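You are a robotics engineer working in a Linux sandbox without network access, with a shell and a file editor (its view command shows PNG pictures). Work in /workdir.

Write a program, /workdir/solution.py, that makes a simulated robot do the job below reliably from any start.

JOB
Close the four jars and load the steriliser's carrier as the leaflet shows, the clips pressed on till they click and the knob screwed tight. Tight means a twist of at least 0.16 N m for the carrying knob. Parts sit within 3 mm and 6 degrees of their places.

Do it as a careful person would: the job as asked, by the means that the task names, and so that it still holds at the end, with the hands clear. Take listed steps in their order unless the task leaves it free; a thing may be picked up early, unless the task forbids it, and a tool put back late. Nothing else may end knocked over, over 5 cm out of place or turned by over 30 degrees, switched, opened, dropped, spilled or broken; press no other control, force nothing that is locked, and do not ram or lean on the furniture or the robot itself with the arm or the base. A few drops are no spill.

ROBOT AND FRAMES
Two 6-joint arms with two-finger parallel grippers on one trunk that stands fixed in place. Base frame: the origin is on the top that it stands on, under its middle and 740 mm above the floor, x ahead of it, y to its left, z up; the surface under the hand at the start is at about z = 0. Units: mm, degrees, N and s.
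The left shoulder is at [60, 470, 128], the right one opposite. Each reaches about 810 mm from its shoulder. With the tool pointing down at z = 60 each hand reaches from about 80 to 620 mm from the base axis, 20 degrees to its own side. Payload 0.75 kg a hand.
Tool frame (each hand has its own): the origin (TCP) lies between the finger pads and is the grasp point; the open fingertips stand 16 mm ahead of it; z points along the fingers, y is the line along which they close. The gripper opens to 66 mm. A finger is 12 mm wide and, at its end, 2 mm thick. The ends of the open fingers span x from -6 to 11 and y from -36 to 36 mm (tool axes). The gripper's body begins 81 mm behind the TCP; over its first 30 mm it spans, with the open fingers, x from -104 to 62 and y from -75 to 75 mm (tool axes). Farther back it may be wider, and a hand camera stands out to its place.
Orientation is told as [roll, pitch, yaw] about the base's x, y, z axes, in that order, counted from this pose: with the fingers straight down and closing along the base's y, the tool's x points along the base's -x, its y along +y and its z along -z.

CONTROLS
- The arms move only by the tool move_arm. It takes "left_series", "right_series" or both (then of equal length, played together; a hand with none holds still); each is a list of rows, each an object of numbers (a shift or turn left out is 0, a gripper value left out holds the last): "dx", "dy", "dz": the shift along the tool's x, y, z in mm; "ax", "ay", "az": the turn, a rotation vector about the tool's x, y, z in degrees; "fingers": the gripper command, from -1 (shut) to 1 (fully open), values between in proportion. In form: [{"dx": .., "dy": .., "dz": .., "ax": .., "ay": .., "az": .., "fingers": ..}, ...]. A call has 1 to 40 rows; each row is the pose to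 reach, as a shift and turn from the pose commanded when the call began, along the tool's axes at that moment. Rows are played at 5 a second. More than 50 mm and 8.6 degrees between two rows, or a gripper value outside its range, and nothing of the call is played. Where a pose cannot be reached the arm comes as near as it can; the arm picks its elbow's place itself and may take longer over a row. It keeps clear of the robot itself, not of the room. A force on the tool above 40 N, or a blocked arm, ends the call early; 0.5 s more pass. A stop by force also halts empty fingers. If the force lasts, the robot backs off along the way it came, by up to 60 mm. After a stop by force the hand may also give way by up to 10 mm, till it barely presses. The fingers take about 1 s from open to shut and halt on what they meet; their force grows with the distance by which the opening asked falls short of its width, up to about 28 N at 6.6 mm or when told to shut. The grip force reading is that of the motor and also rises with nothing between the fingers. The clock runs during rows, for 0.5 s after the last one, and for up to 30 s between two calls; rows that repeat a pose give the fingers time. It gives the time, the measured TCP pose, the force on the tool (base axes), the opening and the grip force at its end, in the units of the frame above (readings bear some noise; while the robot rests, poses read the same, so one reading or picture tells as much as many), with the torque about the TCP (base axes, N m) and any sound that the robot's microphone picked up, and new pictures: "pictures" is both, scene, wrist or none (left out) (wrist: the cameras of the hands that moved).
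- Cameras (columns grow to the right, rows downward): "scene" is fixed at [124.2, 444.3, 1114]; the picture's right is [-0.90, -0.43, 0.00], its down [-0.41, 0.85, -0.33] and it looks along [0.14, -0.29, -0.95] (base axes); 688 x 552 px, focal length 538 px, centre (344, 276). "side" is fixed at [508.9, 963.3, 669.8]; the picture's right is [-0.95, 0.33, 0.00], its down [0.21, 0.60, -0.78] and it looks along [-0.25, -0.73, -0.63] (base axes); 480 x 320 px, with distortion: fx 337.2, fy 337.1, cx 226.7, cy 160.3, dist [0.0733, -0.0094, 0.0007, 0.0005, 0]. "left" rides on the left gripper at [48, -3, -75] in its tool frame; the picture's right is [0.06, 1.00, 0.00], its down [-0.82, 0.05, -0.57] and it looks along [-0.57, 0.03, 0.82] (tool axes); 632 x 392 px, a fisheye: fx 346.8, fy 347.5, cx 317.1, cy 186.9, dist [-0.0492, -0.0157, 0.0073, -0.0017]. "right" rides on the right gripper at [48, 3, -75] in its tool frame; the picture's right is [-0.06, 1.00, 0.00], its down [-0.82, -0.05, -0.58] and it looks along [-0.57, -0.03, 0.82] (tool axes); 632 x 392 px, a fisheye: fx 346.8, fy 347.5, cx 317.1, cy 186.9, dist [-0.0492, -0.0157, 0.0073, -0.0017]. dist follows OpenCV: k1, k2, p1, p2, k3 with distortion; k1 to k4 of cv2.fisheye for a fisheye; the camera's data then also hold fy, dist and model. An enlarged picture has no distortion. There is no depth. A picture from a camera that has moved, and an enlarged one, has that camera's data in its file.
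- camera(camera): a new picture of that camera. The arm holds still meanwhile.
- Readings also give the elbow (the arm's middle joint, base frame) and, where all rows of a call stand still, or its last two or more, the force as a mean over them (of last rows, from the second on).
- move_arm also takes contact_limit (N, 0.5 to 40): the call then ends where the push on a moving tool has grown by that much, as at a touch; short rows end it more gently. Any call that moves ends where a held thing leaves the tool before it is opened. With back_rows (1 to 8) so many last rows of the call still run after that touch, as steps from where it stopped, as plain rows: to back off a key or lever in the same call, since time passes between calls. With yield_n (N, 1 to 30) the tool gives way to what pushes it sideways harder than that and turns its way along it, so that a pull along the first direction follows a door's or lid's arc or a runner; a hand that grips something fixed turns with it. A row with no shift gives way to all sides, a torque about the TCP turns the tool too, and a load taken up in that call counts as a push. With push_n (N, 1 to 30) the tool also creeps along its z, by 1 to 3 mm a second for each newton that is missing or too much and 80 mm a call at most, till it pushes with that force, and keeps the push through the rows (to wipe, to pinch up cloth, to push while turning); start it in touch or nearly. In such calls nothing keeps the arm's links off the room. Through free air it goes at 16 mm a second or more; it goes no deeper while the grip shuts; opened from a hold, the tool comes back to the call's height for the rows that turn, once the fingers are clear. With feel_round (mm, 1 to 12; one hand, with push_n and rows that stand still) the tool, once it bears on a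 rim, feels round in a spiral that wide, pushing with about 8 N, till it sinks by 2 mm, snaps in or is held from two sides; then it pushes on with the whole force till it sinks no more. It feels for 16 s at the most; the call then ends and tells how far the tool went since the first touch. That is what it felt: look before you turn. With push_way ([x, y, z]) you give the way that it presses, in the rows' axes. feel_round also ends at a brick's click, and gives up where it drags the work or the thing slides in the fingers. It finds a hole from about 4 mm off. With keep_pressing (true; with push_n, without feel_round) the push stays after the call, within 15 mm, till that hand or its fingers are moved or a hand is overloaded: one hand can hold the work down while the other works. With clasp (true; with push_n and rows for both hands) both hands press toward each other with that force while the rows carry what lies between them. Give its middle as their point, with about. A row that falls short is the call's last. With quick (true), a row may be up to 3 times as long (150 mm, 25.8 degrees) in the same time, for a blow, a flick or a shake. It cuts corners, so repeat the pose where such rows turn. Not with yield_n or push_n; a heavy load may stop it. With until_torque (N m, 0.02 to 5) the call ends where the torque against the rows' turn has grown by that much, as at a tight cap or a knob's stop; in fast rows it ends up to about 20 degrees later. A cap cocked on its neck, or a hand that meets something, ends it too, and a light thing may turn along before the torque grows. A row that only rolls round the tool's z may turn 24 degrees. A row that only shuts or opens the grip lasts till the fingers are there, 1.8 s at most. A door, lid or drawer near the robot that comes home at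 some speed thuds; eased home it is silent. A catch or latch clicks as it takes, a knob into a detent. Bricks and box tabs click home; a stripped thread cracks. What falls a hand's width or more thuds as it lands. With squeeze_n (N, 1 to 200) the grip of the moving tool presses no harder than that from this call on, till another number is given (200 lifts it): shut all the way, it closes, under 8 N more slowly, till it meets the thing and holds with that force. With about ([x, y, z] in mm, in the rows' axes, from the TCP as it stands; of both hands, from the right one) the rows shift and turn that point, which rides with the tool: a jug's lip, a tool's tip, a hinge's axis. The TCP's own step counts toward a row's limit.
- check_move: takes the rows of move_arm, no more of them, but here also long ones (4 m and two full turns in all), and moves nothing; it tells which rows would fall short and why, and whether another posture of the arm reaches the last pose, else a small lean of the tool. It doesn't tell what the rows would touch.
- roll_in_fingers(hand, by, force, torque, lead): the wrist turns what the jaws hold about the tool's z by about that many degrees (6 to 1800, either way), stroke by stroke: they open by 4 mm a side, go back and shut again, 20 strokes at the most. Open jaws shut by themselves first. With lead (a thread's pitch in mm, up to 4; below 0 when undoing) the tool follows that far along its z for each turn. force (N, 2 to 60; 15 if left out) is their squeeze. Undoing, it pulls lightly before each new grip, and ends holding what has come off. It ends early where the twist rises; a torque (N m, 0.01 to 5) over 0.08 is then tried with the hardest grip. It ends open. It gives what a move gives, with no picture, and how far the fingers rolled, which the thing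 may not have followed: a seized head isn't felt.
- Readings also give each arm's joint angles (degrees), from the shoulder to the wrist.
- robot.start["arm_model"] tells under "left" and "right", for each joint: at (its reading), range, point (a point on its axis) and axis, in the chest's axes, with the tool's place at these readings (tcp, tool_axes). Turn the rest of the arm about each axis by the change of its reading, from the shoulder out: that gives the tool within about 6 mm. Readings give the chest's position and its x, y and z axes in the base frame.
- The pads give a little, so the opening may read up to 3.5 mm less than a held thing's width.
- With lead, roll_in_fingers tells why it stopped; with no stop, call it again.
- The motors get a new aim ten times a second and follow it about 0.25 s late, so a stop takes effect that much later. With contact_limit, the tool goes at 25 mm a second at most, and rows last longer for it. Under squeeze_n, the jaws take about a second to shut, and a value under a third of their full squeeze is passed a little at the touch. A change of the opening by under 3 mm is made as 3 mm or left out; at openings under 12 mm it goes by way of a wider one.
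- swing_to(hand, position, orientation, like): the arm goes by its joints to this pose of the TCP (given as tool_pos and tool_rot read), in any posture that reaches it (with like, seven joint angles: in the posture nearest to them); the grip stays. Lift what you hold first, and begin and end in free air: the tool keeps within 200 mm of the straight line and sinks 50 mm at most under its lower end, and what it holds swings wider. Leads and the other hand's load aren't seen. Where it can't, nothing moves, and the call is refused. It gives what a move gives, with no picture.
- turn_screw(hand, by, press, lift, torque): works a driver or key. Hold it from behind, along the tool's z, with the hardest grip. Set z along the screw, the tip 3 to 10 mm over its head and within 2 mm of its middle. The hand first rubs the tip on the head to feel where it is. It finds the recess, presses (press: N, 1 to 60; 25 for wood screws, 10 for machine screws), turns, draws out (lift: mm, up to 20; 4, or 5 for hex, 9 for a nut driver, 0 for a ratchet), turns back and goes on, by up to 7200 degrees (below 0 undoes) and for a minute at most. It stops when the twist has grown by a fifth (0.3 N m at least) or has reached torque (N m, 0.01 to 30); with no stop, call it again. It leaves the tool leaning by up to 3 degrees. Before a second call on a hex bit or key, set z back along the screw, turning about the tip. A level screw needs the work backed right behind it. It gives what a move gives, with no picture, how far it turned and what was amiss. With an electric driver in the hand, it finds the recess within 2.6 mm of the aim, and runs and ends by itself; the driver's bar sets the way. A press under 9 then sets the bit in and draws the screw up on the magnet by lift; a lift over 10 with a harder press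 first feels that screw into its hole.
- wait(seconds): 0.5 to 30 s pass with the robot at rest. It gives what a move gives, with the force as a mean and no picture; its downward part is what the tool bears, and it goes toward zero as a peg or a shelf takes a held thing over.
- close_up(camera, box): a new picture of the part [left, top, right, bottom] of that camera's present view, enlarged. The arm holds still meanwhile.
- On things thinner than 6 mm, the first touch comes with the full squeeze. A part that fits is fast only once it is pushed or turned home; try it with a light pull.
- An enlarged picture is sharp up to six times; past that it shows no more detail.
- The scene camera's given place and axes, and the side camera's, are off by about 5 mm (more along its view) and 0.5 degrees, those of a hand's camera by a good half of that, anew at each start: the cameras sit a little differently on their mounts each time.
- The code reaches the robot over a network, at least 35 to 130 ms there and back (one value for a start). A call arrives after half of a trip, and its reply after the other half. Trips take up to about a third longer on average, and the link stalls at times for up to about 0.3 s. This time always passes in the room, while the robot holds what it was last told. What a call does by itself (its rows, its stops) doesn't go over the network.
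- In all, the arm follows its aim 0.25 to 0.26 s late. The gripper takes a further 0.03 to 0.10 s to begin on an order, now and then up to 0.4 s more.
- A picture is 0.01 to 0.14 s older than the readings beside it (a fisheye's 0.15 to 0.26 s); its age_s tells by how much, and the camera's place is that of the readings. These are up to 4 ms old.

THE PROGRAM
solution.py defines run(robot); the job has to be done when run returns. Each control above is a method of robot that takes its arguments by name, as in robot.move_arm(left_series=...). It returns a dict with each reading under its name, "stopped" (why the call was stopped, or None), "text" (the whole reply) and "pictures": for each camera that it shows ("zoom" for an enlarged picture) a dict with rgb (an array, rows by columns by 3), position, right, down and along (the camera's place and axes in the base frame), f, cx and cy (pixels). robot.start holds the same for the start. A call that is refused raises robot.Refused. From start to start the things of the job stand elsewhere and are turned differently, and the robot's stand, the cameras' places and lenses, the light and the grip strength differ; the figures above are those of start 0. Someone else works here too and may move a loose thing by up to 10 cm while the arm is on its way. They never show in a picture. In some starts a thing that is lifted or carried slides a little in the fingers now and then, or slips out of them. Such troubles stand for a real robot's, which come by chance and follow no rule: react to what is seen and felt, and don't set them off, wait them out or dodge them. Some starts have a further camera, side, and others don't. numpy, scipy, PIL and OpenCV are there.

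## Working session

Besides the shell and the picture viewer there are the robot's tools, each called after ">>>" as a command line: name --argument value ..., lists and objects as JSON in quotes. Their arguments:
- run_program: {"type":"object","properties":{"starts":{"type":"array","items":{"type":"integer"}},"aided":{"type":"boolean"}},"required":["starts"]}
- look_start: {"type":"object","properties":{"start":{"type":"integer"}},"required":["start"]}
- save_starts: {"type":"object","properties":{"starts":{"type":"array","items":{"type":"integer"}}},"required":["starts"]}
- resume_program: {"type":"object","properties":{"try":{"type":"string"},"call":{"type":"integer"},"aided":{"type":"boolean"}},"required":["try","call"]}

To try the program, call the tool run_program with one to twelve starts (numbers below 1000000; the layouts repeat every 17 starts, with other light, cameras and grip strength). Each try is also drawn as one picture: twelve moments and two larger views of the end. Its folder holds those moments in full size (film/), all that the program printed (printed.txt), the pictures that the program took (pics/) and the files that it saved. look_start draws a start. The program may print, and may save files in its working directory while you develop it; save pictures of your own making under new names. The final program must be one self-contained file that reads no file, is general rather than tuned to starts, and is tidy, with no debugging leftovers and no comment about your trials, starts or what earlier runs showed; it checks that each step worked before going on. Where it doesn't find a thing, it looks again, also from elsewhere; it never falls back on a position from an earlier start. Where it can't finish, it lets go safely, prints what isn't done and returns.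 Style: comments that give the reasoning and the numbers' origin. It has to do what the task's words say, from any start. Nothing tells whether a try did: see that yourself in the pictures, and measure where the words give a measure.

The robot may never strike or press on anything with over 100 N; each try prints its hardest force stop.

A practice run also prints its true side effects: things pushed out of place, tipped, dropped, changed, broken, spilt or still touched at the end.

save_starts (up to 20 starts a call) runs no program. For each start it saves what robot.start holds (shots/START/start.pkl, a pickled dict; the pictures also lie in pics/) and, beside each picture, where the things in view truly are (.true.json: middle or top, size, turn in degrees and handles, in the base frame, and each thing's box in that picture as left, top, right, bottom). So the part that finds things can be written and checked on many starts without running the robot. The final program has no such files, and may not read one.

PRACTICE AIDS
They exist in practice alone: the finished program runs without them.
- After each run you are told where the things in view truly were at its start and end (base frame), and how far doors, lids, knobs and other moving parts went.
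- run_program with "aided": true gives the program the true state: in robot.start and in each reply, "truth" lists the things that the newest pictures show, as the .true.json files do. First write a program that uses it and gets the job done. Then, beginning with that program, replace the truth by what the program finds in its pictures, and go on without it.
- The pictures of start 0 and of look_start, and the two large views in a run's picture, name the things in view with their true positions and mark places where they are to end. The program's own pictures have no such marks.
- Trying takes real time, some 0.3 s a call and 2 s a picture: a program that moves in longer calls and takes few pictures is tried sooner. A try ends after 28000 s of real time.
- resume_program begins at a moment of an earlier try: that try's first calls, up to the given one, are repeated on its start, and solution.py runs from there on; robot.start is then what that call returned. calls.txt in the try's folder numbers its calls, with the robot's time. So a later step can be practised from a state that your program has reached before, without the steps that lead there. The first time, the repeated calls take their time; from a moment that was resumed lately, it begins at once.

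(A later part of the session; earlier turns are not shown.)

```bash
cd /workdir && cat src/g_find.py
```

```text
# ---------------------------------------------------------------------------------------------
# Finding things anywhere on the table
# ---------------------------------------------------------------------------------------------
# Colour proposes places, and the fit of the edges decides. Colours are first balanced so that the
# table has this one, which takes out each camera's cast and brightness.
TABLE_COLOUR = np.array([122.0, 138.0, 144.0])
PLAN_STEP = 2.0
PLAN_X, PLAN_Y = np.arange(-60, 860, PLAN_STEP), np.arange(-780, 780, PLAN_STEP)


def close_to(values, wanted, width):
    return np.exp(-0.5 * ((values - wanted) / width) ** 2)


def has_hue(wanted, width, vivid=0.42):
    """The hue counts in full from the saturation vivid on."""
    def cue(colours):
        hue, saturation, _ = cv2.split(cv2.cvtColor(colours, cv2.COLOR_RGB2HSV))
        return close_to(wrap(hue - wanted), 0, width) * np.clip(1.4 * saturation / vivid - 0.4, 0, 1)
    return cue


def has_tint(red, blue, width):
    """For pale things: red and blue are given as parts of green."""
    def cue(colours):
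        r, g, b = cv2.split(colours + 4)
        return close_to(r / g, red, width) * close_to(b / g, blue, width)
    return cue


def is_bright(colours):
    return np.clip((brightness(colours) - 148) / 25, 0, 1)


def is_dark(colours):
    return np.clip((100 - colours.mean(-1)) / 35, 0, 1)


def is_rough(colours):
    """Bare steel mirrors the table's colour, and shows only by its glints and shadows."""
    smooth = cv2.medianBlur(colours.clip(0, 255).astype(np.uint8), 21)
    return np.clip(length(colours - smooth) / 30 - 0.3, 0, 1)


class Rest:
    """A way to lie: the pose over the middle of the thing's patch of colour, that patch's height,
    and the turns about the upright that look different."""

    def __init__(self, pose, height, turns=np.arange(0, 360, 8)):
        self.pose, self.height, self.turns = pose, height, turns


class Kind:
    """What the things of one sort look like, and how they may lie.

    cue rates colours, and patch is the ring (inner and outer radius) that it fills. The rests in
    fallen, and fallen_cue, are only for a thing that may have slipped from the fingers. A thing
    counts as seen when its cue and its edges reach the first two numbers in enough. The third is
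    for the edges in a close look, where chance fits do worse, but mirroring steel and glass too.
    """

    def __init__(self, name, count, shape, cue, patch, enough, rests, fallen=(), fallen_cue=None, spread=12, step=2):
        self.name, self.count, self.shape, self.cue, self.patch = name, count, shape, cue, patch
        self.enough, self.rests, self.fallen, self.fallen_cue = enough, rests, fallen, fallen_cue or cue
        self.spread, self.step = spread, step
        self.points = np.vstack([[0, 0, 0], shape.edges[:, POINT]])


def upright(height, turns=(0,)):
    return Rest(np.eye(4), height, turns)


def overturned(angle, middle, height):
    """The pose of a thing that is tipped over, with this point of its axis at this height."""
    return shift(0, 0, height) @ turn("y", angle) @ shift(0, 0, -middle)


# The flange is wider than the body, so a jar on its side lifts its mouth by 2 degrees.
JAR_ON_SIDE = Rest(overturned(87.8, 40, 27.2), 45)
LID_ON_EDGE = Rest(overturned(90, 11, 28.5), 12)
KNOB_ON_SIDE = Rest(overturned(90, 22, 18), 28)
CLIP_ON_SIDE = Rest(shift(0, 0, 7) @ turn("x", 90) @ shift(0, 0, 6), 7)
CLIP_ON_LEGS = Rest(shift(0, 0, 23.4), 7, np.arange(0, 180, 8))
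WOOD = has_hue(33, 12)

LEAFLET = Kind("leaflet", 1, LEAFLET_SHAPE, is_bright, (0, 210), (0.1, 0.4),
               [Rest(shift(-70), 60, np.arange(-15, 16, 3))], spread=112, step=8)
CARRIER = Kind("carrier", 1, CARRIER_SHAPE, has_tint(1.02, 0.98, 0.05), (0, 105), (0.3, 0.5, 0.5),
               [upright(16, np.arange(0, 90, 3))])
STAND = Kind("stand", 1, stand_shape(), WOOD, (0, 40), (0.6, 0.6), [upright(25, np.arange(0, 90, 6))])
RACK = Kind("rack", 1, RACK_SHAPE, WOOD, (0, 170), (0.06, 0.5), [upright(6, np.arange(0, 180, 4))], spread=96, step=8)
SEAL = Kind("seal", 4, seal_shape(), has_hue(16, 9), (22, 29), (0.35, 0.6, 0.48), [Rest(shift(0, 0, 16), 20)],
            [Rest(np.eye(4), 3)])
# The fruit is vivid in the open mouth, and dull through the glass of a jar that has fallen over.
JARS = [Kind(name + " jar", 1, JAR_SHAPE, has_hue(hue, width), (0, 25), (0.25, 0.35, 0.35), [upright(45), JAR_ON_SIDE],
             [Rest(overturned(180, 81, 0), 45, [0])], has_hue(hue, width, dull))
        for name, hue, width, dull in (("cherry", 358, 14, 0.25), ("bean", 100, 22, 0.16),
                                       ("mirabelle", 47, 10, 0.4), ("damson", 282, 25, 0.1))]
LID = Kind("lid", 4, LID_SHAPE, has_tint(0.92, 0.95, 0.04), (0, 28), (0.25, 0.6, 0.6), [upright(12)],
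           [Rest(overturned(180, 17, 0), 12, [0]), LID_ON_EDGE])
KNOB = Kind("knob", 1, KNOB_SHAPE, is_dark, (0, 18), (0.6, 0.55, 0.55), [upright(28)],
            [Rest(overturned(180, 33, 0), 28, [0]), KNOB_ON_SIDE])
THERMOMETER = Kind("thermometer", 1, THERMOMETER_SHAPE, has_hue(4, 12), (0, 9), (0.4, 0.5, 0.56),
                   [Rest(shift(0, 0, 6), 185, [0])], [Rest(overturned(89.5, 177, 8.5), 10, np.arange(0, 360, 2))])
CLIP = Kind("clip", 4, clip_shape(), is_rough, (0, 34), (0.19, 0.57, 0.48), [CLIP_ON_SIDE, CLIP_ON_LEGS],
            [Rest(shift(0, 0, 10.4) @ turn("x", 180), 7, np.arange(0, 180, 8))])
# Big and plain things come first, since what they cover is left out when looking for the rest.
KINDS = [CARRIER, LEAFLET, STAND, SEAL, RACK, *JARS, LID, KNOB, THERMOMETER, CLIP]


class Thing:
    def __init__(self, kind, pose):
        self.kind, self.pose = kind, pose

    @property
    def points(self):
        return apply(self.pose, self.kind.points)

    @property
    def middle(self):
        return (self.points.min(0) + self.points.max(0)) / 2

    def near(self, other, distance):
        return length(self.middle - other.middle) < distance

    def shape_from(self, eye):
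        if self.kind is THERMOMETER and (self.pose[2, 3] > 40 or lean(self.pose) > 45):
            return BARE_THERMOMETER_SHAPE
        end_on = abs(unit(eye - self.middle) @ self.pose[:3, 2]) > 0.75
        return FLANGE_SHAPE if self.kind in JARS and end_on else self.kind.shape

    def blocks(self):
        yaw, top = bearing(self.pose[:3, 0]), self.points[:, 2].max()
        if self.kind is CARRIER:
            (x, y, _), tube = apply(self.pose, [[0, 0, 0], [0, TUBE_Y, 0]])
            return [block(x, y, RING_TOP, 107), block(x, y, WASHER_TOP, 9), block(x, y, STUD_TOP, 4),
                    block(*tube[:2], TUBE_TOP, 11.2)]
        if self.kind is LEAFLET:    # steps that cover its slope and its back leg
            return [block(*apply(self.pose, [[150 + front / 2, 0, 0]])[0, :2], (front + 15) * 1.73, 0,
                          (150 - front / 2, 212), yaw) for front in range(0, 150, 15)]
        if self.kind is SEAL and lean(self.pose) < 10:
            ring, tab = apply(self.pose, [[0, 0, 0], [34, 0, 0]])
            return [block(*ring[:2], top, 28.6), block(*tab[:2], top, 7)]
        if self.kind in (*JARS, LID, KNOB, THERMOMETER) and lean(self.pose) < 10:
            return [block(*self.middle[:2], top, np.ptp(self.points[:, 0]) / 2)]
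        centre, size, angle = cv2.minAreaRect(self.points[:, :2].astype(np.float32))
        return [block(*centre, 16 if self.kind is RACK else top, 0, np.divide(size, 2), angle)]


def plan_view(view, height):
    """The balanced colours on a level plane, seen from above, and where the picture shows them."""
    def make():
        pixels = view.pixels(grid(PLAN_X, PLAN_Y, [height])).reshape(len(PLAN_X), len(PLAN_Y), 2)
        soft = view.layer("soft", lambda: cv2.GaussianBlur(view.colours, (0, 0), 1.0))
        colours, shown = cv2.remap(soft, pixels.astype(np.float32), None, cv2.INTER_LINEAR), view.shows(pixels)
        middle = shown & (np.abs(PLAN_X - 330) < 280)[:, None] & (np.abs(PLAN_Y) < 580)
        bluer = colours[middle] if middle.any() else TABLE_COLOUR[None]
        bluer = bluer[bluer[:, 2] - bluer[:, 0] >= np.median(bluer[:, 2] - bluer[:, 0])]
        return (colours * TABLE_COLOUR / np.median(bluer, 0)).astype(np.float32), shown, pixels
    return view.layer(("plan", height), make)


def off_table(view):
    """For each place of the plan, how far it lies beyond the table's edge; below 0 on the table."""
    def make():
        colours, shown, _ = plan_view(view, 0)
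        bare = shown & (has_tint(0.887, 1.042, 0.05)(colours) > 0.3) & (colours[..., 1] > 80)
        wide = cv2.morphologyEx(bare.astype(np.uint8), cv2.MORPH_OPEN, np.ones((13, 13)))
        outline = np.zeros_like(wide)
        if wide.any():
            cv2.fillConvexPoly(outline, cv2.convexHull(cv2.findNonZero(wide)), 1)
        beyond = PLAN_STEP * (ndimage.distance_transform_edt(1 - outline) - ndimage.distance_transform_edt(outline))
        robot = np.min([beside(PLAN_X[:, None], PLAN_Y, part) for part in ROBOT_BLOCKS], 0)
        return np.where(robot > 5, beyond, np.inf)
    return view.layer("table", make)


def patches(kind, cue, view, cover, height):
    """The places where the kind's colour makes its patch at this height, and how clearly it does."""
    inner, outer = kind.patch
    colours, _, pixels = plan_view(view, height)
    span = np.arange(-(outer + 20) // PLAN_STEP, (outer + 20) // PLAN_STEP + 1) * PLAN_STEP
    radius = np.hypot(span[:, None], span)
    patch = (radius >= inner) & (radius <= outer)
    round_it = (radius < inner - 6) | (np.abs(radius - outer - 12) < 6)
    # A tall thing may lean out over the edge, while the floor's pattern would pass for low ones.
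    free = cover.shows(pixels) & (off_table(view) < min(20, 3 * height - 30))
    rating = cv2.filter2D(cue(colours).astype(np.float32) * free, -1, patch / patch.sum() - round_it / round_it.sum()) * free
    peaks = np.argwhere((rating == ndimage.maximum_filter(rating, outer)) & (rating > kind.enough[0]))
    return [(PLAN_X[i], PLAN_Y[j], rating[i, j]) for i, j in peaks[np.argsort(-rating[tuple(peaks.T)])][:3 * kind.count]]


def search(kind, view, others, fallen=False):
    """The things of this kind that the view may show beside the others, the surest first.

    Each comes with the margin by which its edges fit better than they have to.
    """
    rests, cue = ([*kind.rests, *kind.fallen], kind.fallen_cue) if fallen else (kind.rests, kind.cue)
    cover = view.at(view.pose)
    for other in others:
        if {kind, other.kind} not in ({SEAL, RACK}, {THERMOMETER, STAND}):
            cover.hide(other.points, 4 * view.scale(other.pose))
    found = []
    for height in {rest.height for rest in rests}:
        for x, y, clearness in patches(kind, cue, view, cover, height):
            fits = {rest: locate(kind.shape, cover, shift(x, y) @ turn("z", rest.turns) @ rest.pose,
                                 [3 * kind.step, 3 * kind.step, 6, 0.4, 0.4, 10], kind.spread, kind.step)
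                    for rest in rests if rest.height == height}
            rest = max(fits, key=lambda rest: fits[rest].score + 0.08 * (rest is rests[0]))
            # Its height is better known from how it rests than from its size in the picture.
            fit, sight = fits[rest], fits[rest].pose[:3, 3] - view.eye
            thing = Thing(kind, shift(*(sight * (rest.pose[2, 3] - fit.pose[2, 3]) / sight[2])) @ fit.pose)
            thing.cue, thing.score, thing.seen = clearness, fit.score, fit.seen  # DEV
            found.append((thing, fit.score - kind.enough[1] - (fit.seen < 0.45), fit.score + 0.3 * clearness))
    view.layers = {"table": off_table(view)}      # the others are large, and few are needed twice
    found.sort(key=lambda entry: (entry[1] < 0, -entry[2]))
    return [(thing, margin) for i, (thing, margin, _) in enumerate(found)
            if not any(thing.near(better, 25) for better, _, _ in found[:i])]


def with_tab(view, pose):
    """A seal's pose, turned to where its tab shows, since the ring's edges fit at any turn."""
    turns = pose @ turn("z", np.arange(0, 360, 2))
    ring, tabs = (view.pixels(apply(turns, grid(*spans, [2.5]))) for spans in (([25.8], [0]), ([32, 35, 38], [-4, 0, 4])))
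    hue = np.median(cv2.cvtColor(view.sample(view.colours, ring), cv2.COLOR_RGB2HSV)[..., 0])
    filled = np.mean(has_hue(hue, 6)(view.sample(view.colours, tabs)) * view.shows(tabs), 1)
    nearby = np.roll(filled, 5)[:11].max()      # within 10 degrees the edges tell the turn
    return turns[filled.argmax()] if filled.max() > nearby + 0.4 else pose


def ways_to_lie(thing, levels, tips):
    """The poses at this thing's place: in each of its rests, on each level, and leaning by the tips."""
    kind = thing.kind
    rested = np.vstack([turn("z", rest.turns) @ rest.pose for rest in (*kind.rests, *kind.fallen)])
    poses = np.vstack([rested, *(turn("z", around) @ turn("y", tip) @ turn("z", -around) @ rested
                                 for tip in tips for around in range(0, 360, 45))])
    points = apply(poses, kind.points[::5])
    low, high = points.min(1), points.max(1)
    aside = thing.middle[:2] - (low + high)[:, :2] / 2
    return np.vstack([shift(*aside.T, level - low[:, 2]) @ poses for level in levels])
```

```bash
cd /workdir && cat src/h_bench.py
```

```text
# ---------------------------------------------------------------------------------------------
# What stands where, and where the arms truly are
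# ---------------------------------------------------------------------------------------------

OPEN_HAND = hand_balls(FULL_OPENING)
FOLDED = [-35, 112, 0, 103, 0]      # shoulder to wrist, with the fingertips 260 mm above the table
FAR_WALL = block(1000, 0, 2000, 0, (150, 2000))
ANYWHERE = block(400, 0, 195, 0, (300, 700))    # the table, as high as the thermometer


def levelled(pose):
    """The pose set upright on the table."""
    return shift(*pose[:2, 3]) @ turn("z", bearing(pose[:3, 0]))


def viewpoints(arm, point, distances, slants, blocks):
    """The postures from which the hand camera sees the point, just beyond the fingertips."""
    around, slant, roll, distance = grid(np.arange(0, 360, 30), slants, np.arange(0, 360, 45), distances).T
    cameras = (shift(*point) @ turn("z", around) @ turn("y", slant) @ turn("z", roll)
               @ shift(0, 0, distance) @ turn("x", 169))
    postures = arm.solve(cameras @ inverse(arm.mount))
    postures = postures[arm.allows(postures) & (np.abs(postures[:, 3]) < 70) & (postures[:, 4] > 25)]
    return postures[arm_clearance(arm, postures, OPEN_HAND, blocks) > 30]


class Calibration:
    """Finds an arm's errors from hand pictures of its own fingers and of the empty carrier."""

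    VIEWS = 9
    MODEL_ERROR = [0.25, 0.25, 0.25, 0.05, 0.05, 0.05]  # what the chain leaves unexplained

    def __init__(self, arm, carrier):
        self.arm, self.carrier = arm, carrier
        self.doubt = np.diag(arm.SPREAD)    # its columns are the ways in which the errors may be off
        self.fingers = None

    @staticmethod
    def sighting(view, fit, floor):
        """A fit as the camera sees it, and the matrix that turns a miss into standard deviations."""
        axes = np.kron(np.eye(2), view.pose[:3, :3])
        covariance = np.linalg.inv(axes.T @ fit.weight @ axes + 1e-4 * np.eye(6)) + np.diag(np.square(floor))
        return inverse(view.pose) @ fit.pose, np.linalg.cholesky(np.linalg.inv(covariance)).T

    def best_postures(self, blocks):
        """Pick, one by one, the views that tell the most about the errors."""
        arm = self.arm
        postures = viewpoints(arm, self.carrier[:3, 3] + [0, 0, 30], [260, 330], [10, 25, 40], blocks)
        seen = [inverse(arm.camera(postures, arm.errors + 0.01 * way)) @ self.carrier for way in (0, *self.doubt)]
        slopes = np.stack([gap(pose, seen[0]) / 0.01 / self.MODEL_ERROR for pose in seen[1:]], -1)
        gains, known, chosen = np.swapaxes(slopes, 1, 2) @ slopes, np.eye(24), []
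        for _ in range(self.VIEWS):
            chosen.append(np.argmax(np.linalg.slogdet(known + gains)[1]))
            known = known + gains[chosen[-1]]
            gains[chosen[-1]] = 0
        return sorted(postures[chosen], key=lambda joints: joints[5])

    def see_fingers(self, views):
        arm = self.arm
        views = [view.at(arm.mount) for view in views]
        for view in views:
            view.hidden = np.zeros_like(view.hidden)
        fit = Fit(finger_shape(FULL_OPENING), views, np.eye(4), about(arm.mount[:3, 3], np.eye(4), arm.SPREAD[arm.MOUNT]),
                  widths=(25, 18, 12, 8, 6, 4, 3, 2, 1.5, 1.5))
        if fit.score < 0.6:
            raise Trouble(f"the {arm.side} camera does not make out its fingers")
        self.fingers = self.sighting(views[0], fit, [0.1] * 6)

    def see_carrier(self, joints, view):
        """The carrier as this view shows it, searched for wherever the errors may yet put it."""
        view = view.at(self.arm.camera(joints))
        errors = self.arm.errors + np.random.default_rng(0).normal(size=(80, 24)) @ self.doubt.T
        guesses = view.pose @ inverse(self.arm.camera(joints, errors)) @ self.carrier
        loose, across = [20, 20, 20, 3, 3, 3], view.pose[:3, :3]
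        fit = locate(CARRIER_SHAPE, view, guesses, loose, 12, 3, across)
        closer = [nudge(fit.pose, [*(depth * across[:, 2]), 0, 0, 0]) for depth in (0, -3, 3, -6, 6)]
        fit = locate(CARRIER_SHAPE, view, closer, loose, 4, 1, across, keep=2)
        log('cal',self.arm.side,round(fit.score,2),round(fit.seen,2))  # DEV
        return [(joints, *self.sighting(view, fit, self.MODEL_ERROR))] if fit.score > 0.74 else []

    def solve(self, sightings):
        """Fit the errors to the sightings, and tell how many of these agree with the result."""
        arm = self.arm
        joints, seen, scales = map(np.array, zip(*sightings))

        def misses(amounts):
            errors = arm.USUAL + arm.SPREAD * amounts
            carrier = scales @ gap(inverse(arm.camera(joints, errors)) @ self.carrier, seen)[..., None]
            fingers = self.fingers[1] @ gap(inverse(nudge(arm.mount, errors[arm.MOUNT])), self.fingers[0])
            return np.concatenate([carrier.ravel(), fingers, amounts])

        result = optimize.least_squares(misses, (arm.errors - arm.USUAL) / arm.SPREAD, loss="soft_l1", f_scale=2)
        arm.errors = arm.USUAL + arm.SPREAD * result.x
        self.doubt = arm.SPREAD[:, None] * np.linalg.cholesky(np.linalg.inv(result.jac.T @ result.jac))
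        log('cal miss',length(result.fun[:-30].reshape(-1, 6)))  # DEV
        return np.sum(length(result.fun[:-30].reshape(-1, 6)) < 8)

    def run(self, blocks):
        arm, shots, sightings = self.arm, [], []
        outline = apply(self.carrier, np.vstack([grid([-88, 88], [-88, 88], [0]), [0, 0, STUD_TOP]]))
        for posture in self.best_postures(blocks):
            arm.go(route(arm, posture, OPEN_HAND, blocks))
            shots.append((arm.joints, arm.picture(outline, 35)))
        self.see_fingers([arm.lens] + [view for _, view in shots[::2]])
        for shot in shots:
            sightings += self.see_carrier(*shot)
            if sightings:
                self.solve(sightings)
        # The first views were searched with little to go by, so all are looked at once more.
        sightings = [sighting for shot in shots for sighting in self.see_carrier(*shot)]
        if len(sightings) < 7 or self.solve(sightings) < 7:
            raise Trouble(f"the {arm.side} camera's views of the carrier do not agree")


class Bench:
    """The arms, the scene camera and all that is known about the things on the table."""

    def __init__(self, robot):
        self.robot = robot
        self.arms = [Arm(robot, "left"), Arm(robot, "right")]
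        self.scene = View(robot.start["pictures"]["scene"])
        self.things = []
        self.parked = set()
        self.lost = []          # things that were not where they were thought to be
        self.unsafe = []        # blocks that cover where a missing thing may stand

    def all(self, *kinds):
        return [thing for thing in self.things if thing.kind in kinds]

    @property
    def carrier(self):
        return self.all(CARRIER)[0]

    def blocks(self, *leave_out):
        return [*ROBOT_BLOCKS, FAR_WALL, *self.unsafe,
                *(part for thing in self.things if thing not in leave_out for part in thing.blocks())]

    def bulk(self, arm):
        """The balls that ride with this hand, and the blocks that they have to keep clear of."""
        return hand_balls(arm.opening), self.blocks()

    def go_by_joints(self, arm, posture, pace=40):
        arm.go(route(arm, posture, *self.bulk(arm)), pace)

    def go_to(self, arm, tool):
        self.go_by_joints(arm, arm.solve(tool))

    # ----- clearing the view

    def park(self, arm, waist=90):
        """Fold the arm over its foot and swing it aside, out of the other's way and the camera's."""
        waist = np.copysign(waist, SHOULDERS[arm.side][1, 3])
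        if arm not in self.parked:
            self.go_by_joints(arm, np.array([arm.joints[0], *FOLDED]))
        if abs(arm.joints[0] - waist) > 5:
            arm.go([[arm.joints[0], *FOLDED], [waist, *FOLDED]])
        self.parked.add(arm)

    def stow(self, arm):
        """Swing the arm behind the table, where it hides the least from the scene camera."""
        self.park(arm, 155)
        arm.go([[arm.joints[0], -15, 100, 0, 95, 0]])

    def clear_view(self):
        for arm in sorted(self.arms, key=lambda arm: arm in self.parked):
            self.stow(arm)

    def use(self, arm):
        """Only one arm works at a time, so that the two never meet."""
        for other in set(self.arms) - self.parked - {arm}:
            self.park(other)
        if arm in self.parked:
            arm.go([[arm.joints[0], *FOLDED], [0, *FOLDED]])
            self.parked.remove(arm)

    # ----- the scene camera

    def without_robot(self, view):
        view.hide(grid([-45, 45], [-45, 45], [0, 60]), 2)
        for arm in self.arms:
            upper, fore, tool = arm.links(arm.joints)
            for link, corners in ((SHOULDERS[arm.side], grid([-75, 75], [-75, 75], [-128, -40])),
                                  (SHOULDERS[arm.side] @ turn("z", 45), grid([-80, 80], [-80, 80], [-128])),
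                                  (upper, grid([-25, 25], [-40, 40], [0, 300])),
                                  (upper, grid([-20, 90], [-50, 50], [265, 335])),
                                  (fore, grid([0, 300], [-25, 25], [-25, 25])),
                                  (tool, grid([-100, 55], [-25, 25], [-135, -80])),
                                  (tool, grid([-30, 30], [-70, 70], [-200, -60])),
                                  (tool, grid([-15, 15], [-1, 1], [-60, 16]) * [1, arm.opening / 2 + 10, 1])):
                view.hide(apply(link, corners), 2)
        return view

    def close_up(self, points):
        box = self.scene.box_round(points, 8, self.scene.size[0] / self.scene.size[1])
        shot = self.robot.close_up(camera="scene", box=box)["pictures"]["zoom"]
        return self.without_robot(View(shot).at(self.scene.pose))

    def overview(self):
        """The scene picture three times enlarged, pieced together from nine close-ups."""
        whole = self.robot.camera(camera="scene")["pictures"]["scene"]
        (width, height), centre = self.scene.size, 3 * self.scene.centre
        canvas = np.zeros((3 * height, 3 * width, 3), np.uint8)
        for left, top in itertools.product(*(np.linspace(0, size * 2 // 3, 3, dtype=int) for size in (width, height))):
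            box = [int(v) for v in (left, top, min(width, left + width // 3 + 1), top + height // 3)]
            tile = View(self.robot.close_up(camera="scene", box=box)["pictures"]["zoom"])
            # Each close-up has its own exposure, which would leave edges at the seams.
            gain = whole["rgb"][box[1]:box[3], box[0]:box[2]].mean() / tile.rgb.mean()
            zoom = 3 * self.scene.focal[0] / tile.focal[0]
            cv2.warpAffine((tile.rgb * gain).clip(0, 255).astype(np.uint8),
                           np.column_stack([zoom * np.eye(2), centre - zoom * tile.centre]),
                           canvas.shape[1::-1], canvas, cv2.INTER_LINEAR, cv2.BORDER_TRANSPARENT)
        view = View(dict(whole, rgb=canvas, f=3 * self.scene.focal[0], fy=3 * self.scene.focal[1], cx=centre[0], cy=centre[1]))
        SAVE.setdefault('overviews',[]).append(pack(self.without_robot(view.at(self.scene.pose))))  # DEV
        return self.without_robot(view.at(self.scene.pose))

    def measure_carrier(self, rough):
        """The empty carrier's exact pose. Since it stands level, it also shows the scene camera's error."""
        view = self.close_up(rough.points)
        fit = locate(CARRIER_SHAPE, view, [nudge(rough.pose, [0, 0, z, 0, 0, yaw])
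                                           for z in (0, -8, 8) for yaw in (0, -2, 2)], [8, 8, 10, 0.7, 0.7, 5], 4, 0.8)
        # Only the tube tells one quarter turn from another.
        fit = max((Fit(CARRIER_SHAPE, [view], fit.pose @ turn("z", quarter), [2, 2, 5, 0.5, 0.5, 2])
                   for quarter in (0, 90, 180, 270)), key=lambda fit: fit.score)
        log('scene carrier',to_six(fit.pose),fit.score)  # DEV
        if fit.score < 0.7:
            raise Trouble("the carrier is not clearly seen")
        self.scene.pose = levelled(fit.pose) @ inverse(fit.pose) @ self.scene.pose
        return Thing(CARRIER, levelled(fit.pose))

    # ----- finding everything

    def missing(self):
        return [kind for kind in KINDS if len(self.all(kind)) < kind.count]

    def add_from(self, view):
        """Take up the missing things that the view shows, and tell where else they may be."""
        hints = []
        for kind in self.missing():
            found = search(kind, view, self.things)[:kind.count - len(self.all(kind))]
            log('  found',kind.name,['%s %.2f/%.2f'%(t.middle.round(),t.cue,t.score) for t,_ in found])  # DEV
            self.things += [thing for thing, margin in found if margin >= 0]
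            hints += [thing.middle for thing, margin in found if margin < 0]
        # Until the tall things have been found, they may stand anywhere.
        self.unsafe = [] if self.all(THERMOMETER) and self.all(LEAFLET) else [ANYWHERE]
        return hints

    def postures_over(self, spot, distances, slants):
        """The nearer arm that can look at the spot, and its postures for that, the steepest first."""
        for arm in sorted(self.arms, key=lambda arm: length(SHOULDERS[arm.side][:3, 3] - spot)):
            postures = viewpoints(arm, spot, distances, slants, self.blocks())
            if len(postures):
                self.use(arm)
                steepness = unit(arm.camera(postures)[:, :3, 3] - spot)[:, 2] - np.abs(postures[:, 5]) / 2000
                return arm, postures[np.argsort(-steepness)]
        return None, []

    def picture_from(self, arm, posture, points=None):
        self.go_by_joints(arm, posture)
        if arm.opening < FULL_OPENING - 3:      # shut fingers hide the middle of the view
            arm.set_fingers(FULL_OPENING)
        return arm.picture(points)

    def views_of(self, spots):
        """A wide picture from a hand's camera of each spot that an arm gets over."""
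        for spot in spots:
            arm, postures = self.postures_over(spot, [330, 400], [0, 15, 30])
            if arm:
                log('look_around',spot,[k.name for k in self.missing()])  # DEV
                yield self.picture_from(arm, postures[0])

    @staticmethod
    def spots_left(view):
        """Spots all over the table; first those of which this view shows the least."""
        spots = grid([120, 330, 540], np.arange(-600, 601, 200), [0])
        blind = ndimage.uniform_filter(1.0 - plan_view(view, 0)[1], 100)
        return spots[np.argsort(-blind[np.searchsorted(PLAN_X, spots[:, 0]), np.searchsorted(PLAN_Y, spots[:, 1])])]

    def set_up(self):
        """Find the things and calibrate both arms."""
        self.unsafe = [ANYWHERE]
        self.clear_view()
        view = self.overview()
        rough = search(CARRIER, view, [])
        if not rough:
            raise Trouble("the carrier is not seen")
        self.things = [self.measure_carrier(rough[0][0])]
        view = view.at(self.scene.pose)
        view.layers = {}
        spots = [*self.add_from(view), *self.spots_left(view)]
        log('missing',[k.name for k in self.missing()])  # DEV
        for arm in self.arms:
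            self.use(arm)
            Calibration(arm, self.carrier.pose).run(self.blocks())
        for view in self.views_of(itertools.takewhile(lambda _: self.missing(), spots)):
            SAVE.setdefault('looks',[]).append(pack(view))  # DEV
            self.add_from(view)
        self.unsafe = []
        snap(self);[log(t.kind.name,to_six(t.pose)) for t in self.things]  # DEV

    # ----- finding a thing again

    def two_views(self, thing):
        """Close pictures of a thing's place, from above and from about 30 degrees aside."""
        spot, reach = thing.middle * [1, 1, 0] + 15 * UP, np.ptp(thing.kind.points, axis=0).max() / 2 + 20
        arm, postures = self.postures_over(spot, np.array([170, 230, 300]) + 0.7 * reach, [12, 30, 45, 55])
        if not arm:
            return []
        sights = unit(arm.camera(postures)[:, :3, 3] - spot)
        aside = np.argmin(travel(postures - postures[0]) / 60 + 8 * np.abs(sights @ sights[0] - 0.85))
        outline = np.vstack([spot + grid([-reach, reach], [-reach, reach], [0]), thing.points])
        return [self.picture_from(arm, posture, outline) for posture in postures[[0, aside]]]

    def examine(self, thing):
        """Tell whether the thing lies here, and find how: after a fall it may lean or be overturned.

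        One picture allows many poses, so a second one has to bear the pose out.
        """
        views, shape, best = self.two_views(thing), thing.kind.shape, (0, thing.pose)
        levels = {0, *(round(part[-1]) for other in self.things for part in other.blocks()
                       if part[-1] < 130 and beside(*thing.middle[:2], part) < 10)}
        shifts = grid(np.arange(-24, 25, 3), np.arange(-24, 25, 3), [0])
        for tips, tilt in (([], 2), ([14, 30], 12)):
            if not views or best[0] > thing.kind.enough[2] + 0.2:
                break
            for start in scan(shape, views[0], ways_to_lie(thing, levels, tips), shifts, 3, 10, ()):
                middle = Thing(thing.kind, start).middle
                first = Fit(shape, views[:1], start, about(middle, start, [6, 6, 8, tilt, tilt, 10]),
                            widths=np.geomspace(3, 0.3, 8) * views[0].scale(start))
                second = locate(shape, views[1], [first.pose], about(middle, first.pose, [2, 2, 3, 2, 2, 2]), 4, 1,
                                views[1].pose[:3, :3], keep=1, centred=True)
                score = min(first.score, second.score) * (min(first.seen, second.seen) > 0.4)
                best = max(best, (score, second.pose), key=lambda pair: pair[0])
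            log('EXAMINE',thing.kind.name,thing.middle,levels,tips,'score %.2f'%best[0],to_six(best[1]),lean(best[1]));[show(v,shape,best[1]) for v in views];truth(thing.kind.name,thing.middle)  # DEV
        thing.pose = best[1]
        return best[0] > thing.kind.enough[2]

    def sightings(self, kind, lost):
        """Where a missing thing may lie: close to where it was lost, or else anywhere on the table."""
        others = [thing for thing in self.things if thing.kind is not kind]
        outside = [thing for thing in others if length((thing.pose - self.carrier.pose)[:2, 3]) > 107]

        def in_view(view, hidden, doubt):
            SAVE.setdefault('finds',[]).append((kind.name,pack(view),[(t.kind.name,t.pose) for t in self.things]))  # DEV
            found = search(kind, view, hidden, fallen=True)
            log('  found',kind.name,['%s %.2f/%.2f'%(t.middle.round(),t.cue,t.score) for t,_ in found])  # DEV
            return [thing for thing, margin in found
                    if margin > -doubt and not any(thing.near(known, 25) for known in self.all(kind))][:2]

        # It may also have fallen into the carrier, but the glints there pass for much, so that comes last.
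        close = list(self.views_of([lost.middle * [1, 1, 0]] if lost else []))
        for view in close:
            yield from in_view(view, others, 0.3)
        if lost:
            yield Thing(kind, lost.pose)
        self.clear_view()
        overview = self.overview()
        spots = self.spots_left(overview)
        yield from in_view(overview, others, 0.2)
        for view in [*close, overview]:
            yield from in_view(view, outside, 0.3)
        for view in self.views_of(spots):
            yield from in_view(view, others, 0.2)
            yield from in_view(view, outside, 0.05)

    def find(self, kind, lost=None):
        """Search till one more thing of this kind is found, or there is nowhere left to look."""
        # It may have been moved by 10 cm, and stand in the way there.
        self.unsafe = [block(*lost.middle[:2], np.ptp(kind.points[:, 2]) + 6, 130)] if lost else []
        # What has been lost at one place again and again is likely a shadow or a glint.
        ruled_out = [thing for thing in self.lost if thing.kind is kind
                     and sum(other.kind is kind and other.near(thing, 10) for other in self.lost) > 3]
        try:
            for thing in self.sightings(kind, lost):
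                if not any(length((thing.middle - other.middle)[:2]) < 12 for other in ruled_out):
                    ruled_out.append(copy.copy(thing))
                    if self.examine(thing) and not any(thing.near(known, 8) for known in self.all(kind)):
                        self.things.append(thing)
                        return
        finally:
            self.unsafe = []
```

```bash
cd /workdir && cat src/i_plan.py
```

```text
# ---------------------------------------------------------------------------------------------
# Ways to hold each thing, and which of them the arms can use
# ---------------------------------------------------------------------------------------------

TIP, TIP_HALF = np.array([3.25, 0.0, 16.0]), 5.0    # the middle and half width of the fingertips' edge


class Grip:
    """The tool's pose on a thing and the width that it meets there.

    Its cost is added to a plan's. Some grips only serve to shift a thing, not to seat it, and some
    only hold a thing that hangs plumb. With others the fingers are in the way, and the thing has to
    drop the last millimetres. A light, thin part may be met askew, by any of the angles in skews:
    the closing fingers turn it straight.
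    """

    def __init__(self, pose, width, cost=0.0, seats=True, plumb=False, drop=0.0, skews=(0,)):
        self.pose, self.width, self.cost = pose, width, cost
        self.seats, self.plumb, self.drop, self.skews = seats, plumb, drop, skews
        self.opening = min(FULL_OPENING, width + 13 + max(skews) / 10)

    def swivelled(self, poses, skew):
        """The thing's poses, turned about the upright through the fingertips."""
        tips = np.moveaxis(apply(poses @ self.pose, [TIP])[..., 0, :], -1, 0)
        return shift(*tips) @ turn("z", skew) @ shift(*-tips) @ poses


def pinch(height, tilt, depth=0.0):
    """Fingers that close along y and reach depth beyond the point at this height on the z axis.

    They lean by tilt; above 0 the camera is on the upper side.
    """
    return shift(0, 0, height) @ turn("y", 180 + tilt) @ shift(0, 0, depth) @ shift(*-TIP)


def pinch_above(floor, tilt):
    """A pinch for low things: the tip's lower corner is at floor, 3 mm beyond the z axis at most."""
    sin, cos = np.sin(np.radians(tilt)), np.cos(np.radians(tilt))
    return shift(-np.clip(tilt / 10, -2, 2) * cos, 0, floor + TIP_HALF * abs(sin)) @ pinch(0, tilt)


def touch(height, tilt):
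    """Fingertips that press, with their lower corners, on a level at this height."""
    sin, cos = np.sin(np.radians(tilt)), np.cos(np.radians(tilt))
    return shift(-np.sign(tilt) * TIP_HALF * cos) @ pinch(height + TIP_HALF * abs(sin), tilt)


def seal_grips():
    """A ring squashes when it is gripped across, so it is taken by its tab or by its wall."""
    # The camera is on the ring's side of the tab, and the hand leans away from the ring if at all.
    grips = [Grip(shift(35.5 + tilt / 40) @ pinch_above(-0.5, tilt), 10) for tilt in (0, 10, 20, 30, 40)]
    # At the wall, the inner finger would come down on the jar's lip, which stands 4 mm above the seat.
    # Leaning fingers hold the wall by their corners, and may tip the ring.
    return grips + [Grip(turn("z", around) @ shift(25.85) @ turn("z", side) @ pinch_above(-0.5, tilt), 5.5,
                         0.5 + abs(tilt) / 30, drop=5)
                    for around in range(30, 360, 30) for side in (90, -90) for tilt in (0, 15, -15, 30, -30)]


def clip_grips():
    sides = turn("z", [0, 180])     # the camera may be on either side
    # By the ends of the block, 3 mm from the bar. At 45 degrees this takes a lying clip and stands it up.
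    grips = []
    for angle in (0, 20, 45, 60):
        sin, cos = np.sin(np.radians(angle)), np.cos(np.radians(angle))
        tip = shift(0, -min(angle / 22, 5.5 - TIP_HALF * cos), 4 + TIP_HALF * sin) @ turn("z", 90)
        grips += [Grip(tip @ side @ pinch(0, tilt), 26.2, 0.2, tilt >= -20, skews=(0, 10, -10))
                  for side, tilt in zip(sides, (angle, -angle))]
    tilts, skews = (0, 15, -15, 30, -30, 42, -45, -52), (0, 15, -15, 30, -30)
    # Standing, by the sides of the block.
    grips += [Grip(pinch_above(2, tilt), 14, skews=skews if abs(tilt) > 40 else (0,)) for tilt in tilts]
    # Lying, across the bar and the block, or from the open side by a leg.
    lying = turn("x", -90)
    grips += [Grip(lying @ shift(0, -5.2) @ side @ pinch_above(-5, tilt), 10.4, 0, False, skews=skews)
              for side in sides for tilt in tilts]
    grips += [Grip(lying @ shift(x, 13) @ turn("z", 90) @ side @ pinch_above(-5, way * tilt), 3.5, 0.6, False, skews=skews)
              for x in (-31.5, 31.5) for side, way in zip(sides, (1, -1)) for tilt in (30, 42, 52)]
    return grips


class Handling:
    """How a kind of thing is moved.

    turns are those about its z axis after which it is the same. It first meets its seat at the
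    height mouth above it, and may be set down on the way in the poses of rests. In the hand, where
    it is close and plain to see, its edges have to fit with at least the score sure.
    """

    def __init__(self, grips, turns, mouth, rests, sure):
        self.grips, self.turns, self.mouth, self.rests, self.sure = grips, turn("z", turns), mouth, rests, sure
        self.lift = mouth + 10      # so far it is lifted straight out of a place


ROUND, TILTS = np.arange(0, 360, 15), (0, 10, -10, 20, -20, 30, -30, 40, -40)
YAWS = turn("z", np.arange(0, 360, 30))
# Leaning by these, the hand can turn a round thing from its side onto its foot, or from its head onto its side.
OVERTURNS = (45, -45, -60, 90, -90, 120, 135, -135)
JAR_HANDLING = Handling(
    # It hangs from its flange. A lying jar is held at its middle, where its weight has no lever.
    [Grip(pinch(74.5, tilt, 10), 57.2, plumb=True) for tilt in TILTS]
    + [Grip(pinch(42, tilt, 10), 51.4, 0.3, False) for tilt in OVERTURNS],
    ROUND, RING_TOP - SEAT_LEVEL, [np.eye(4), *(YAWS @ JAR_ON_SIDE.pose)], 0.35)
HANDLING = {
    **{kind: JAR_HANDLING for kind in JARS},
    SEAL: Handling(seal_grips(), [0], 4, [*YAWS], 0.72),
    # The tips stay above the underside of the rim, which comes to lie on the seal.
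    LID: Handling([Grip(pinch_above(8, tilt), 57) for tilt in (*TILTS, -50)]
                  + [Grip(pinch(11.2, tilt, 2), 57, 1, False) for tilt in OVERTURNS],
                  ROUND, 7, [np.eye(4), *(YAWS @ LID_ON_EDGE.pose)], 0.6),
    CLIP: Handling(clip_grips(), [0, 180], 23.4, [*(YAWS @ CLIP_ON_SIDE.pose), *(YAWS[:6] @ CLIP_ON_LEGS.pose)], 0.45),
    # The wrist's roll turns the knob, so the tool's axis runs through it and leans as little as it can.
    KNOB: Handling([Grip(shift(0, 0, 26) @ turn("y", 180 + tilt), 36, min(abs(tilt) / 25, 0.8), abs(tilt) <= 20)
                    for tilt in (*TILTS, 3, -3, 6, -6, 15, -15, -52)]
                   + [Grip(pinch(25, tilt, 4), 36, 1, False) for tilt in OVERTURNS],
                   ROUND, STUD_TOP - WASHER_TOP, [np.eye(4), *(YAWS @ KNOB_ON_SIDE.pose)], 0.45),
    # Held by its cap, it hides its own foot and the tube from the camera, so the stem is preferred.
    THERMOMETER: Handling([Grip(pinch(176, tilt, 6), 16.6, 0.8 + (tilt < 0), plumb=True) for tilt in (0, 25, -25)]
                          + [Grip(pinch(150, tilt, depth), 14.6, 0.5 * (tilt < 0) - 0.3 * (tilt / 40) ** 2 + 2 / depth)
                             for tilt in (45, 60, 75, -45, -60, -75) for depth in (8, 3)],
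                          ROUND, TUBE_TOP - SEAT_LEVEL, [], 0.45),
}
BACK_OFF = shift(0, 0, -28)     # this far back along the fingers, the open hand is clear of any thing


def posture_cost(arm, tools):
    """How awkward these tool poses are for the arm. The risk of one more move counts as 1."""
    joints = arm.solve(tools)
    _, _, elbow, forearm, wrist, roll = np.moveaxis(joints, -1, 0)
    room = np.minimum(elbow - JOINT_LOW[2], np.min(np.minimum(joints - JOINT_LOW, JOINT_HIGH - joints), -1))
    cost = (0.3 * ((180 - lean(tools)) / 40) ** 2 + 0.4 * np.exp(-np.abs(room) / 6)
            + 0.15 * (forearm / 90) ** 2 + 0.04 * (roll / 160) ** 2 + 0.3 * np.exp(-np.abs(wrist - JOINT_LOW[4]) / 15))
    return np.where(room > 0, cost, np.inf)


def stance_cost(arm, tools, openings, lift, blocks=None):
    """The cost of taking or leaving a thing with the tool at these poses, open and shut."""
    cost = np.maximum(posture_cost(arm, tools), posture_cost(arm, shift(0, 0, lift) @ tools))
    able = np.isfinite(cost)
    if blocks is not None and able.any():
        # The fingertips may come right down to what the thing lies on, hence the 3 mm.
        passed = shift(0, 0, 3) @ np.array([tools[able], tools[able] @ BACK_OFF, shift(0, 0, lift) @ tools[able]])
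        joints, balls = arm.solve(passed), np.unique(np.vstack([*map(hand_balls, openings)]), axis=0)
        gaps = arm_clearance(arm, joints, balls, blocks, 20).min(0)
        crowding = 0.5 * np.exp(-arm_clearance(arm, joints[0], behind_tips(balls), blocks, 20).clip(0) / 6)
        cost[able] += np.where((gaps > 1.5) & arm.allows(joints[1]), crowding, np.inf)
    return cost


def turn_costs(arm, handling, grip, poses, blocks, picking=False):
    """The cost of a grip for each of its skews, each of a thing's poses and each of its turns."""
    cost = np.where(grip.plumb & (lean(poses) > 15), np.inf, grip.cost / 2)[:, None]
    poses = shift(0, 0, 2.5 * picking) @ poses      # a measured pose may have the thing sunk into the table
    return np.array([stance_cost(arm, grip.swivelled(poses[:, None] @ handling.turns, skew) @ grip.pose,
                                 (grip.opening, grip.width), handling.lift, blocks) + cost + abs(skew) / 40
                     for skew in (grip.skews if picking else [0])])


def grip_costs(arms, handling, poses, blocks=None, picking=False):
    """For each of a thing's poses, each arm and each grip, the cost at the best of its turns."""
    return np.moveaxis([[turn_costs(arm, handling, grip, poses, blocks, picking).min((0, 2))
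                         for grip in handling.grips] for arm in arms], 2, 0)


def best_turn(arm, thing, grip, pose, blocks, picking=False):
    """Of the poses in which the thing is the same, the one that suits the arm best, and the skew."""
    handling = HANDLING[thing.kind]
    costs = turn_costs(arm, handling, grip, pose[None], blocks, picking)[:, 0]
    if not np.isfinite(costs.min()):
        raise Trouble(f"the {arm.side} hand has no room for the {thing.kind.name}")
    skew, best = np.unravel_index(costs.argmin(), costs.shape)
    return pose @ handling.turns[best], grip.skews[skew]


def free_spots(blocks):
    """Places on the table with room for any of the things and the fingers, and how crowded they are."""
    spots = grid(np.arange(110, 540, 40), np.arange(-440, 441, 40), [0])
    room = beside(spots[:, :1], spots[:, 1:2], np.array(blocks).T).min(1)
    return spots[room > 55], 0.6 * np.exp(-(room[room > 55] - 55) / 25)


def plan(arms, thing, seat, blocks, seat_blocks, failures, coming=()):
    """The first move of the cheapest way to a seat: arm, grip, and where to (None for the seat).

    Where no one grip will do, the thing is set down on the table on the way, up to three times.
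    Obstacles are checked only at those stops that the cheapest way comes to use. failures holds
    the pairs of arm and grip that have gone wrong; others get their turn first. With blocks that
    are yet to come, the first move goes to a stop, where the thing is to wait.
    """
    handling = HANDLING[thing.kind]
    poses = np.array([thing.pose, seat])
    costs = np.vstack([grip_costs(arms, handling, poses[:1], blocks, picking=True),
                       1.5 * grip_costs(arms, handling, poses[1:], seat_blocks)])
    costs[1] += [0 if grip.seats else np.inf for grip in handling.grips]
    costs += [[0.2 * failures.count((arm, grip)) ** 2 for grip in handling.grips] for arm in arms]
    crowding, blocks = np.zeros(2), [*blocks, *coming]
    # What stands upright is not laid down again.
    rests = np.array([rest for rest in handling.rests if lean(rest) < 45 or lean(thing.pose) > 45])
    if len(rests) and (coming or np.min(costs[0] + costs[1]) > 1):
        spots, crowded = free_spots(blocks)
        stops = (shift(*spots.T)[:, None] @ rests).reshape(-1, 4, 4)
        poses, costs = np.vstack([poses, stops]), np.vstack([costs, grip_costs(arms, handling, stops) + 0.05])
        costs[2:] += np.tile(clear_of_table(handling, rests), (len(spots), 1))[:, None]
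        crowding = np.append(crowding, np.repeat(crowded, len(rests)))
    unchecked = np.isfinite(costs) & (np.arange(len(poses)) > 1)[:, None, None]
    while True:
        remaining = np.where(np.arange(len(poses)) == 1, 0, np.inf)
        for _ in range(4):
            onward = costs + (remaining + crowding)[:, None, None]
            totals = 1 + costs + onward.min(0)
            if coming:
                totals[0] = 1 + costs[0] + onward[2:].min(0, initial=np.inf)
            remaining = np.minimum(remaining, totals.min((1, 2)))
        if not np.isfinite(remaining[0]):
            raise Lost(thing, "cannot be brought to its place from where it seems to be")
        way, moves = [0], []
        while way[-1] != 1:
            moves.append(np.unravel_index(totals[way[-1]].argmin(), totals.shape[1:]))
            first = 2 if coming and way == [0] else 1
            way.append(first + onward[first:, moves[-1][0], moves[-1][1]].argmin())
        doubtful = [(a, g, stop) for (a, g), *ends in zip(moves, way, way[1:]) for stop in ends if unchecked[stop, a, g]]
        if not doubtful:
            log('plan',[(arms[a].side,int(g),round(180-float(lean(poses[n]@handling.grips[g].pose))),poses[n][:2,3].round().tolist()) for (a,g),n in zip(moves,way[1:])],round(remaining[0],2))  # DEV
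            return arms[moves[0][0]], handling.grips[moves[0][1]], None if way[1] == 1 else poses[way[1]]
        for a, g, stop in doubtful:
            # Checking the next best stops along with it takes hardly longer.
            batch = np.append(np.argsort(np.where(unchecked[:, a, g], onward[:, a, g], np.inf))[:25], stop)
            batch = batch[unchecked[batch, a, g]]
            if len(batch):
                costs[batch, a, g] = turn_costs(arms[a], handling, handling.grips[g], poses[batch], blocks)[0].min(1)
                unchecked[batch, a, g] = False


def clear_of_table(handling, rests):
    """For each rest and grip, 0 if the hand stays above the table and else an endless cost."""
    tools = shift(0, 0, 3) @ rests[:, None] @ handling.turns
    return np.transpose([np.where(clearance(carried(tools @ grip.pose, hand_balls(grip.opening)), []).max(1) > 1.5,
                                  0, np.inf) for grip in handling.grips])
```

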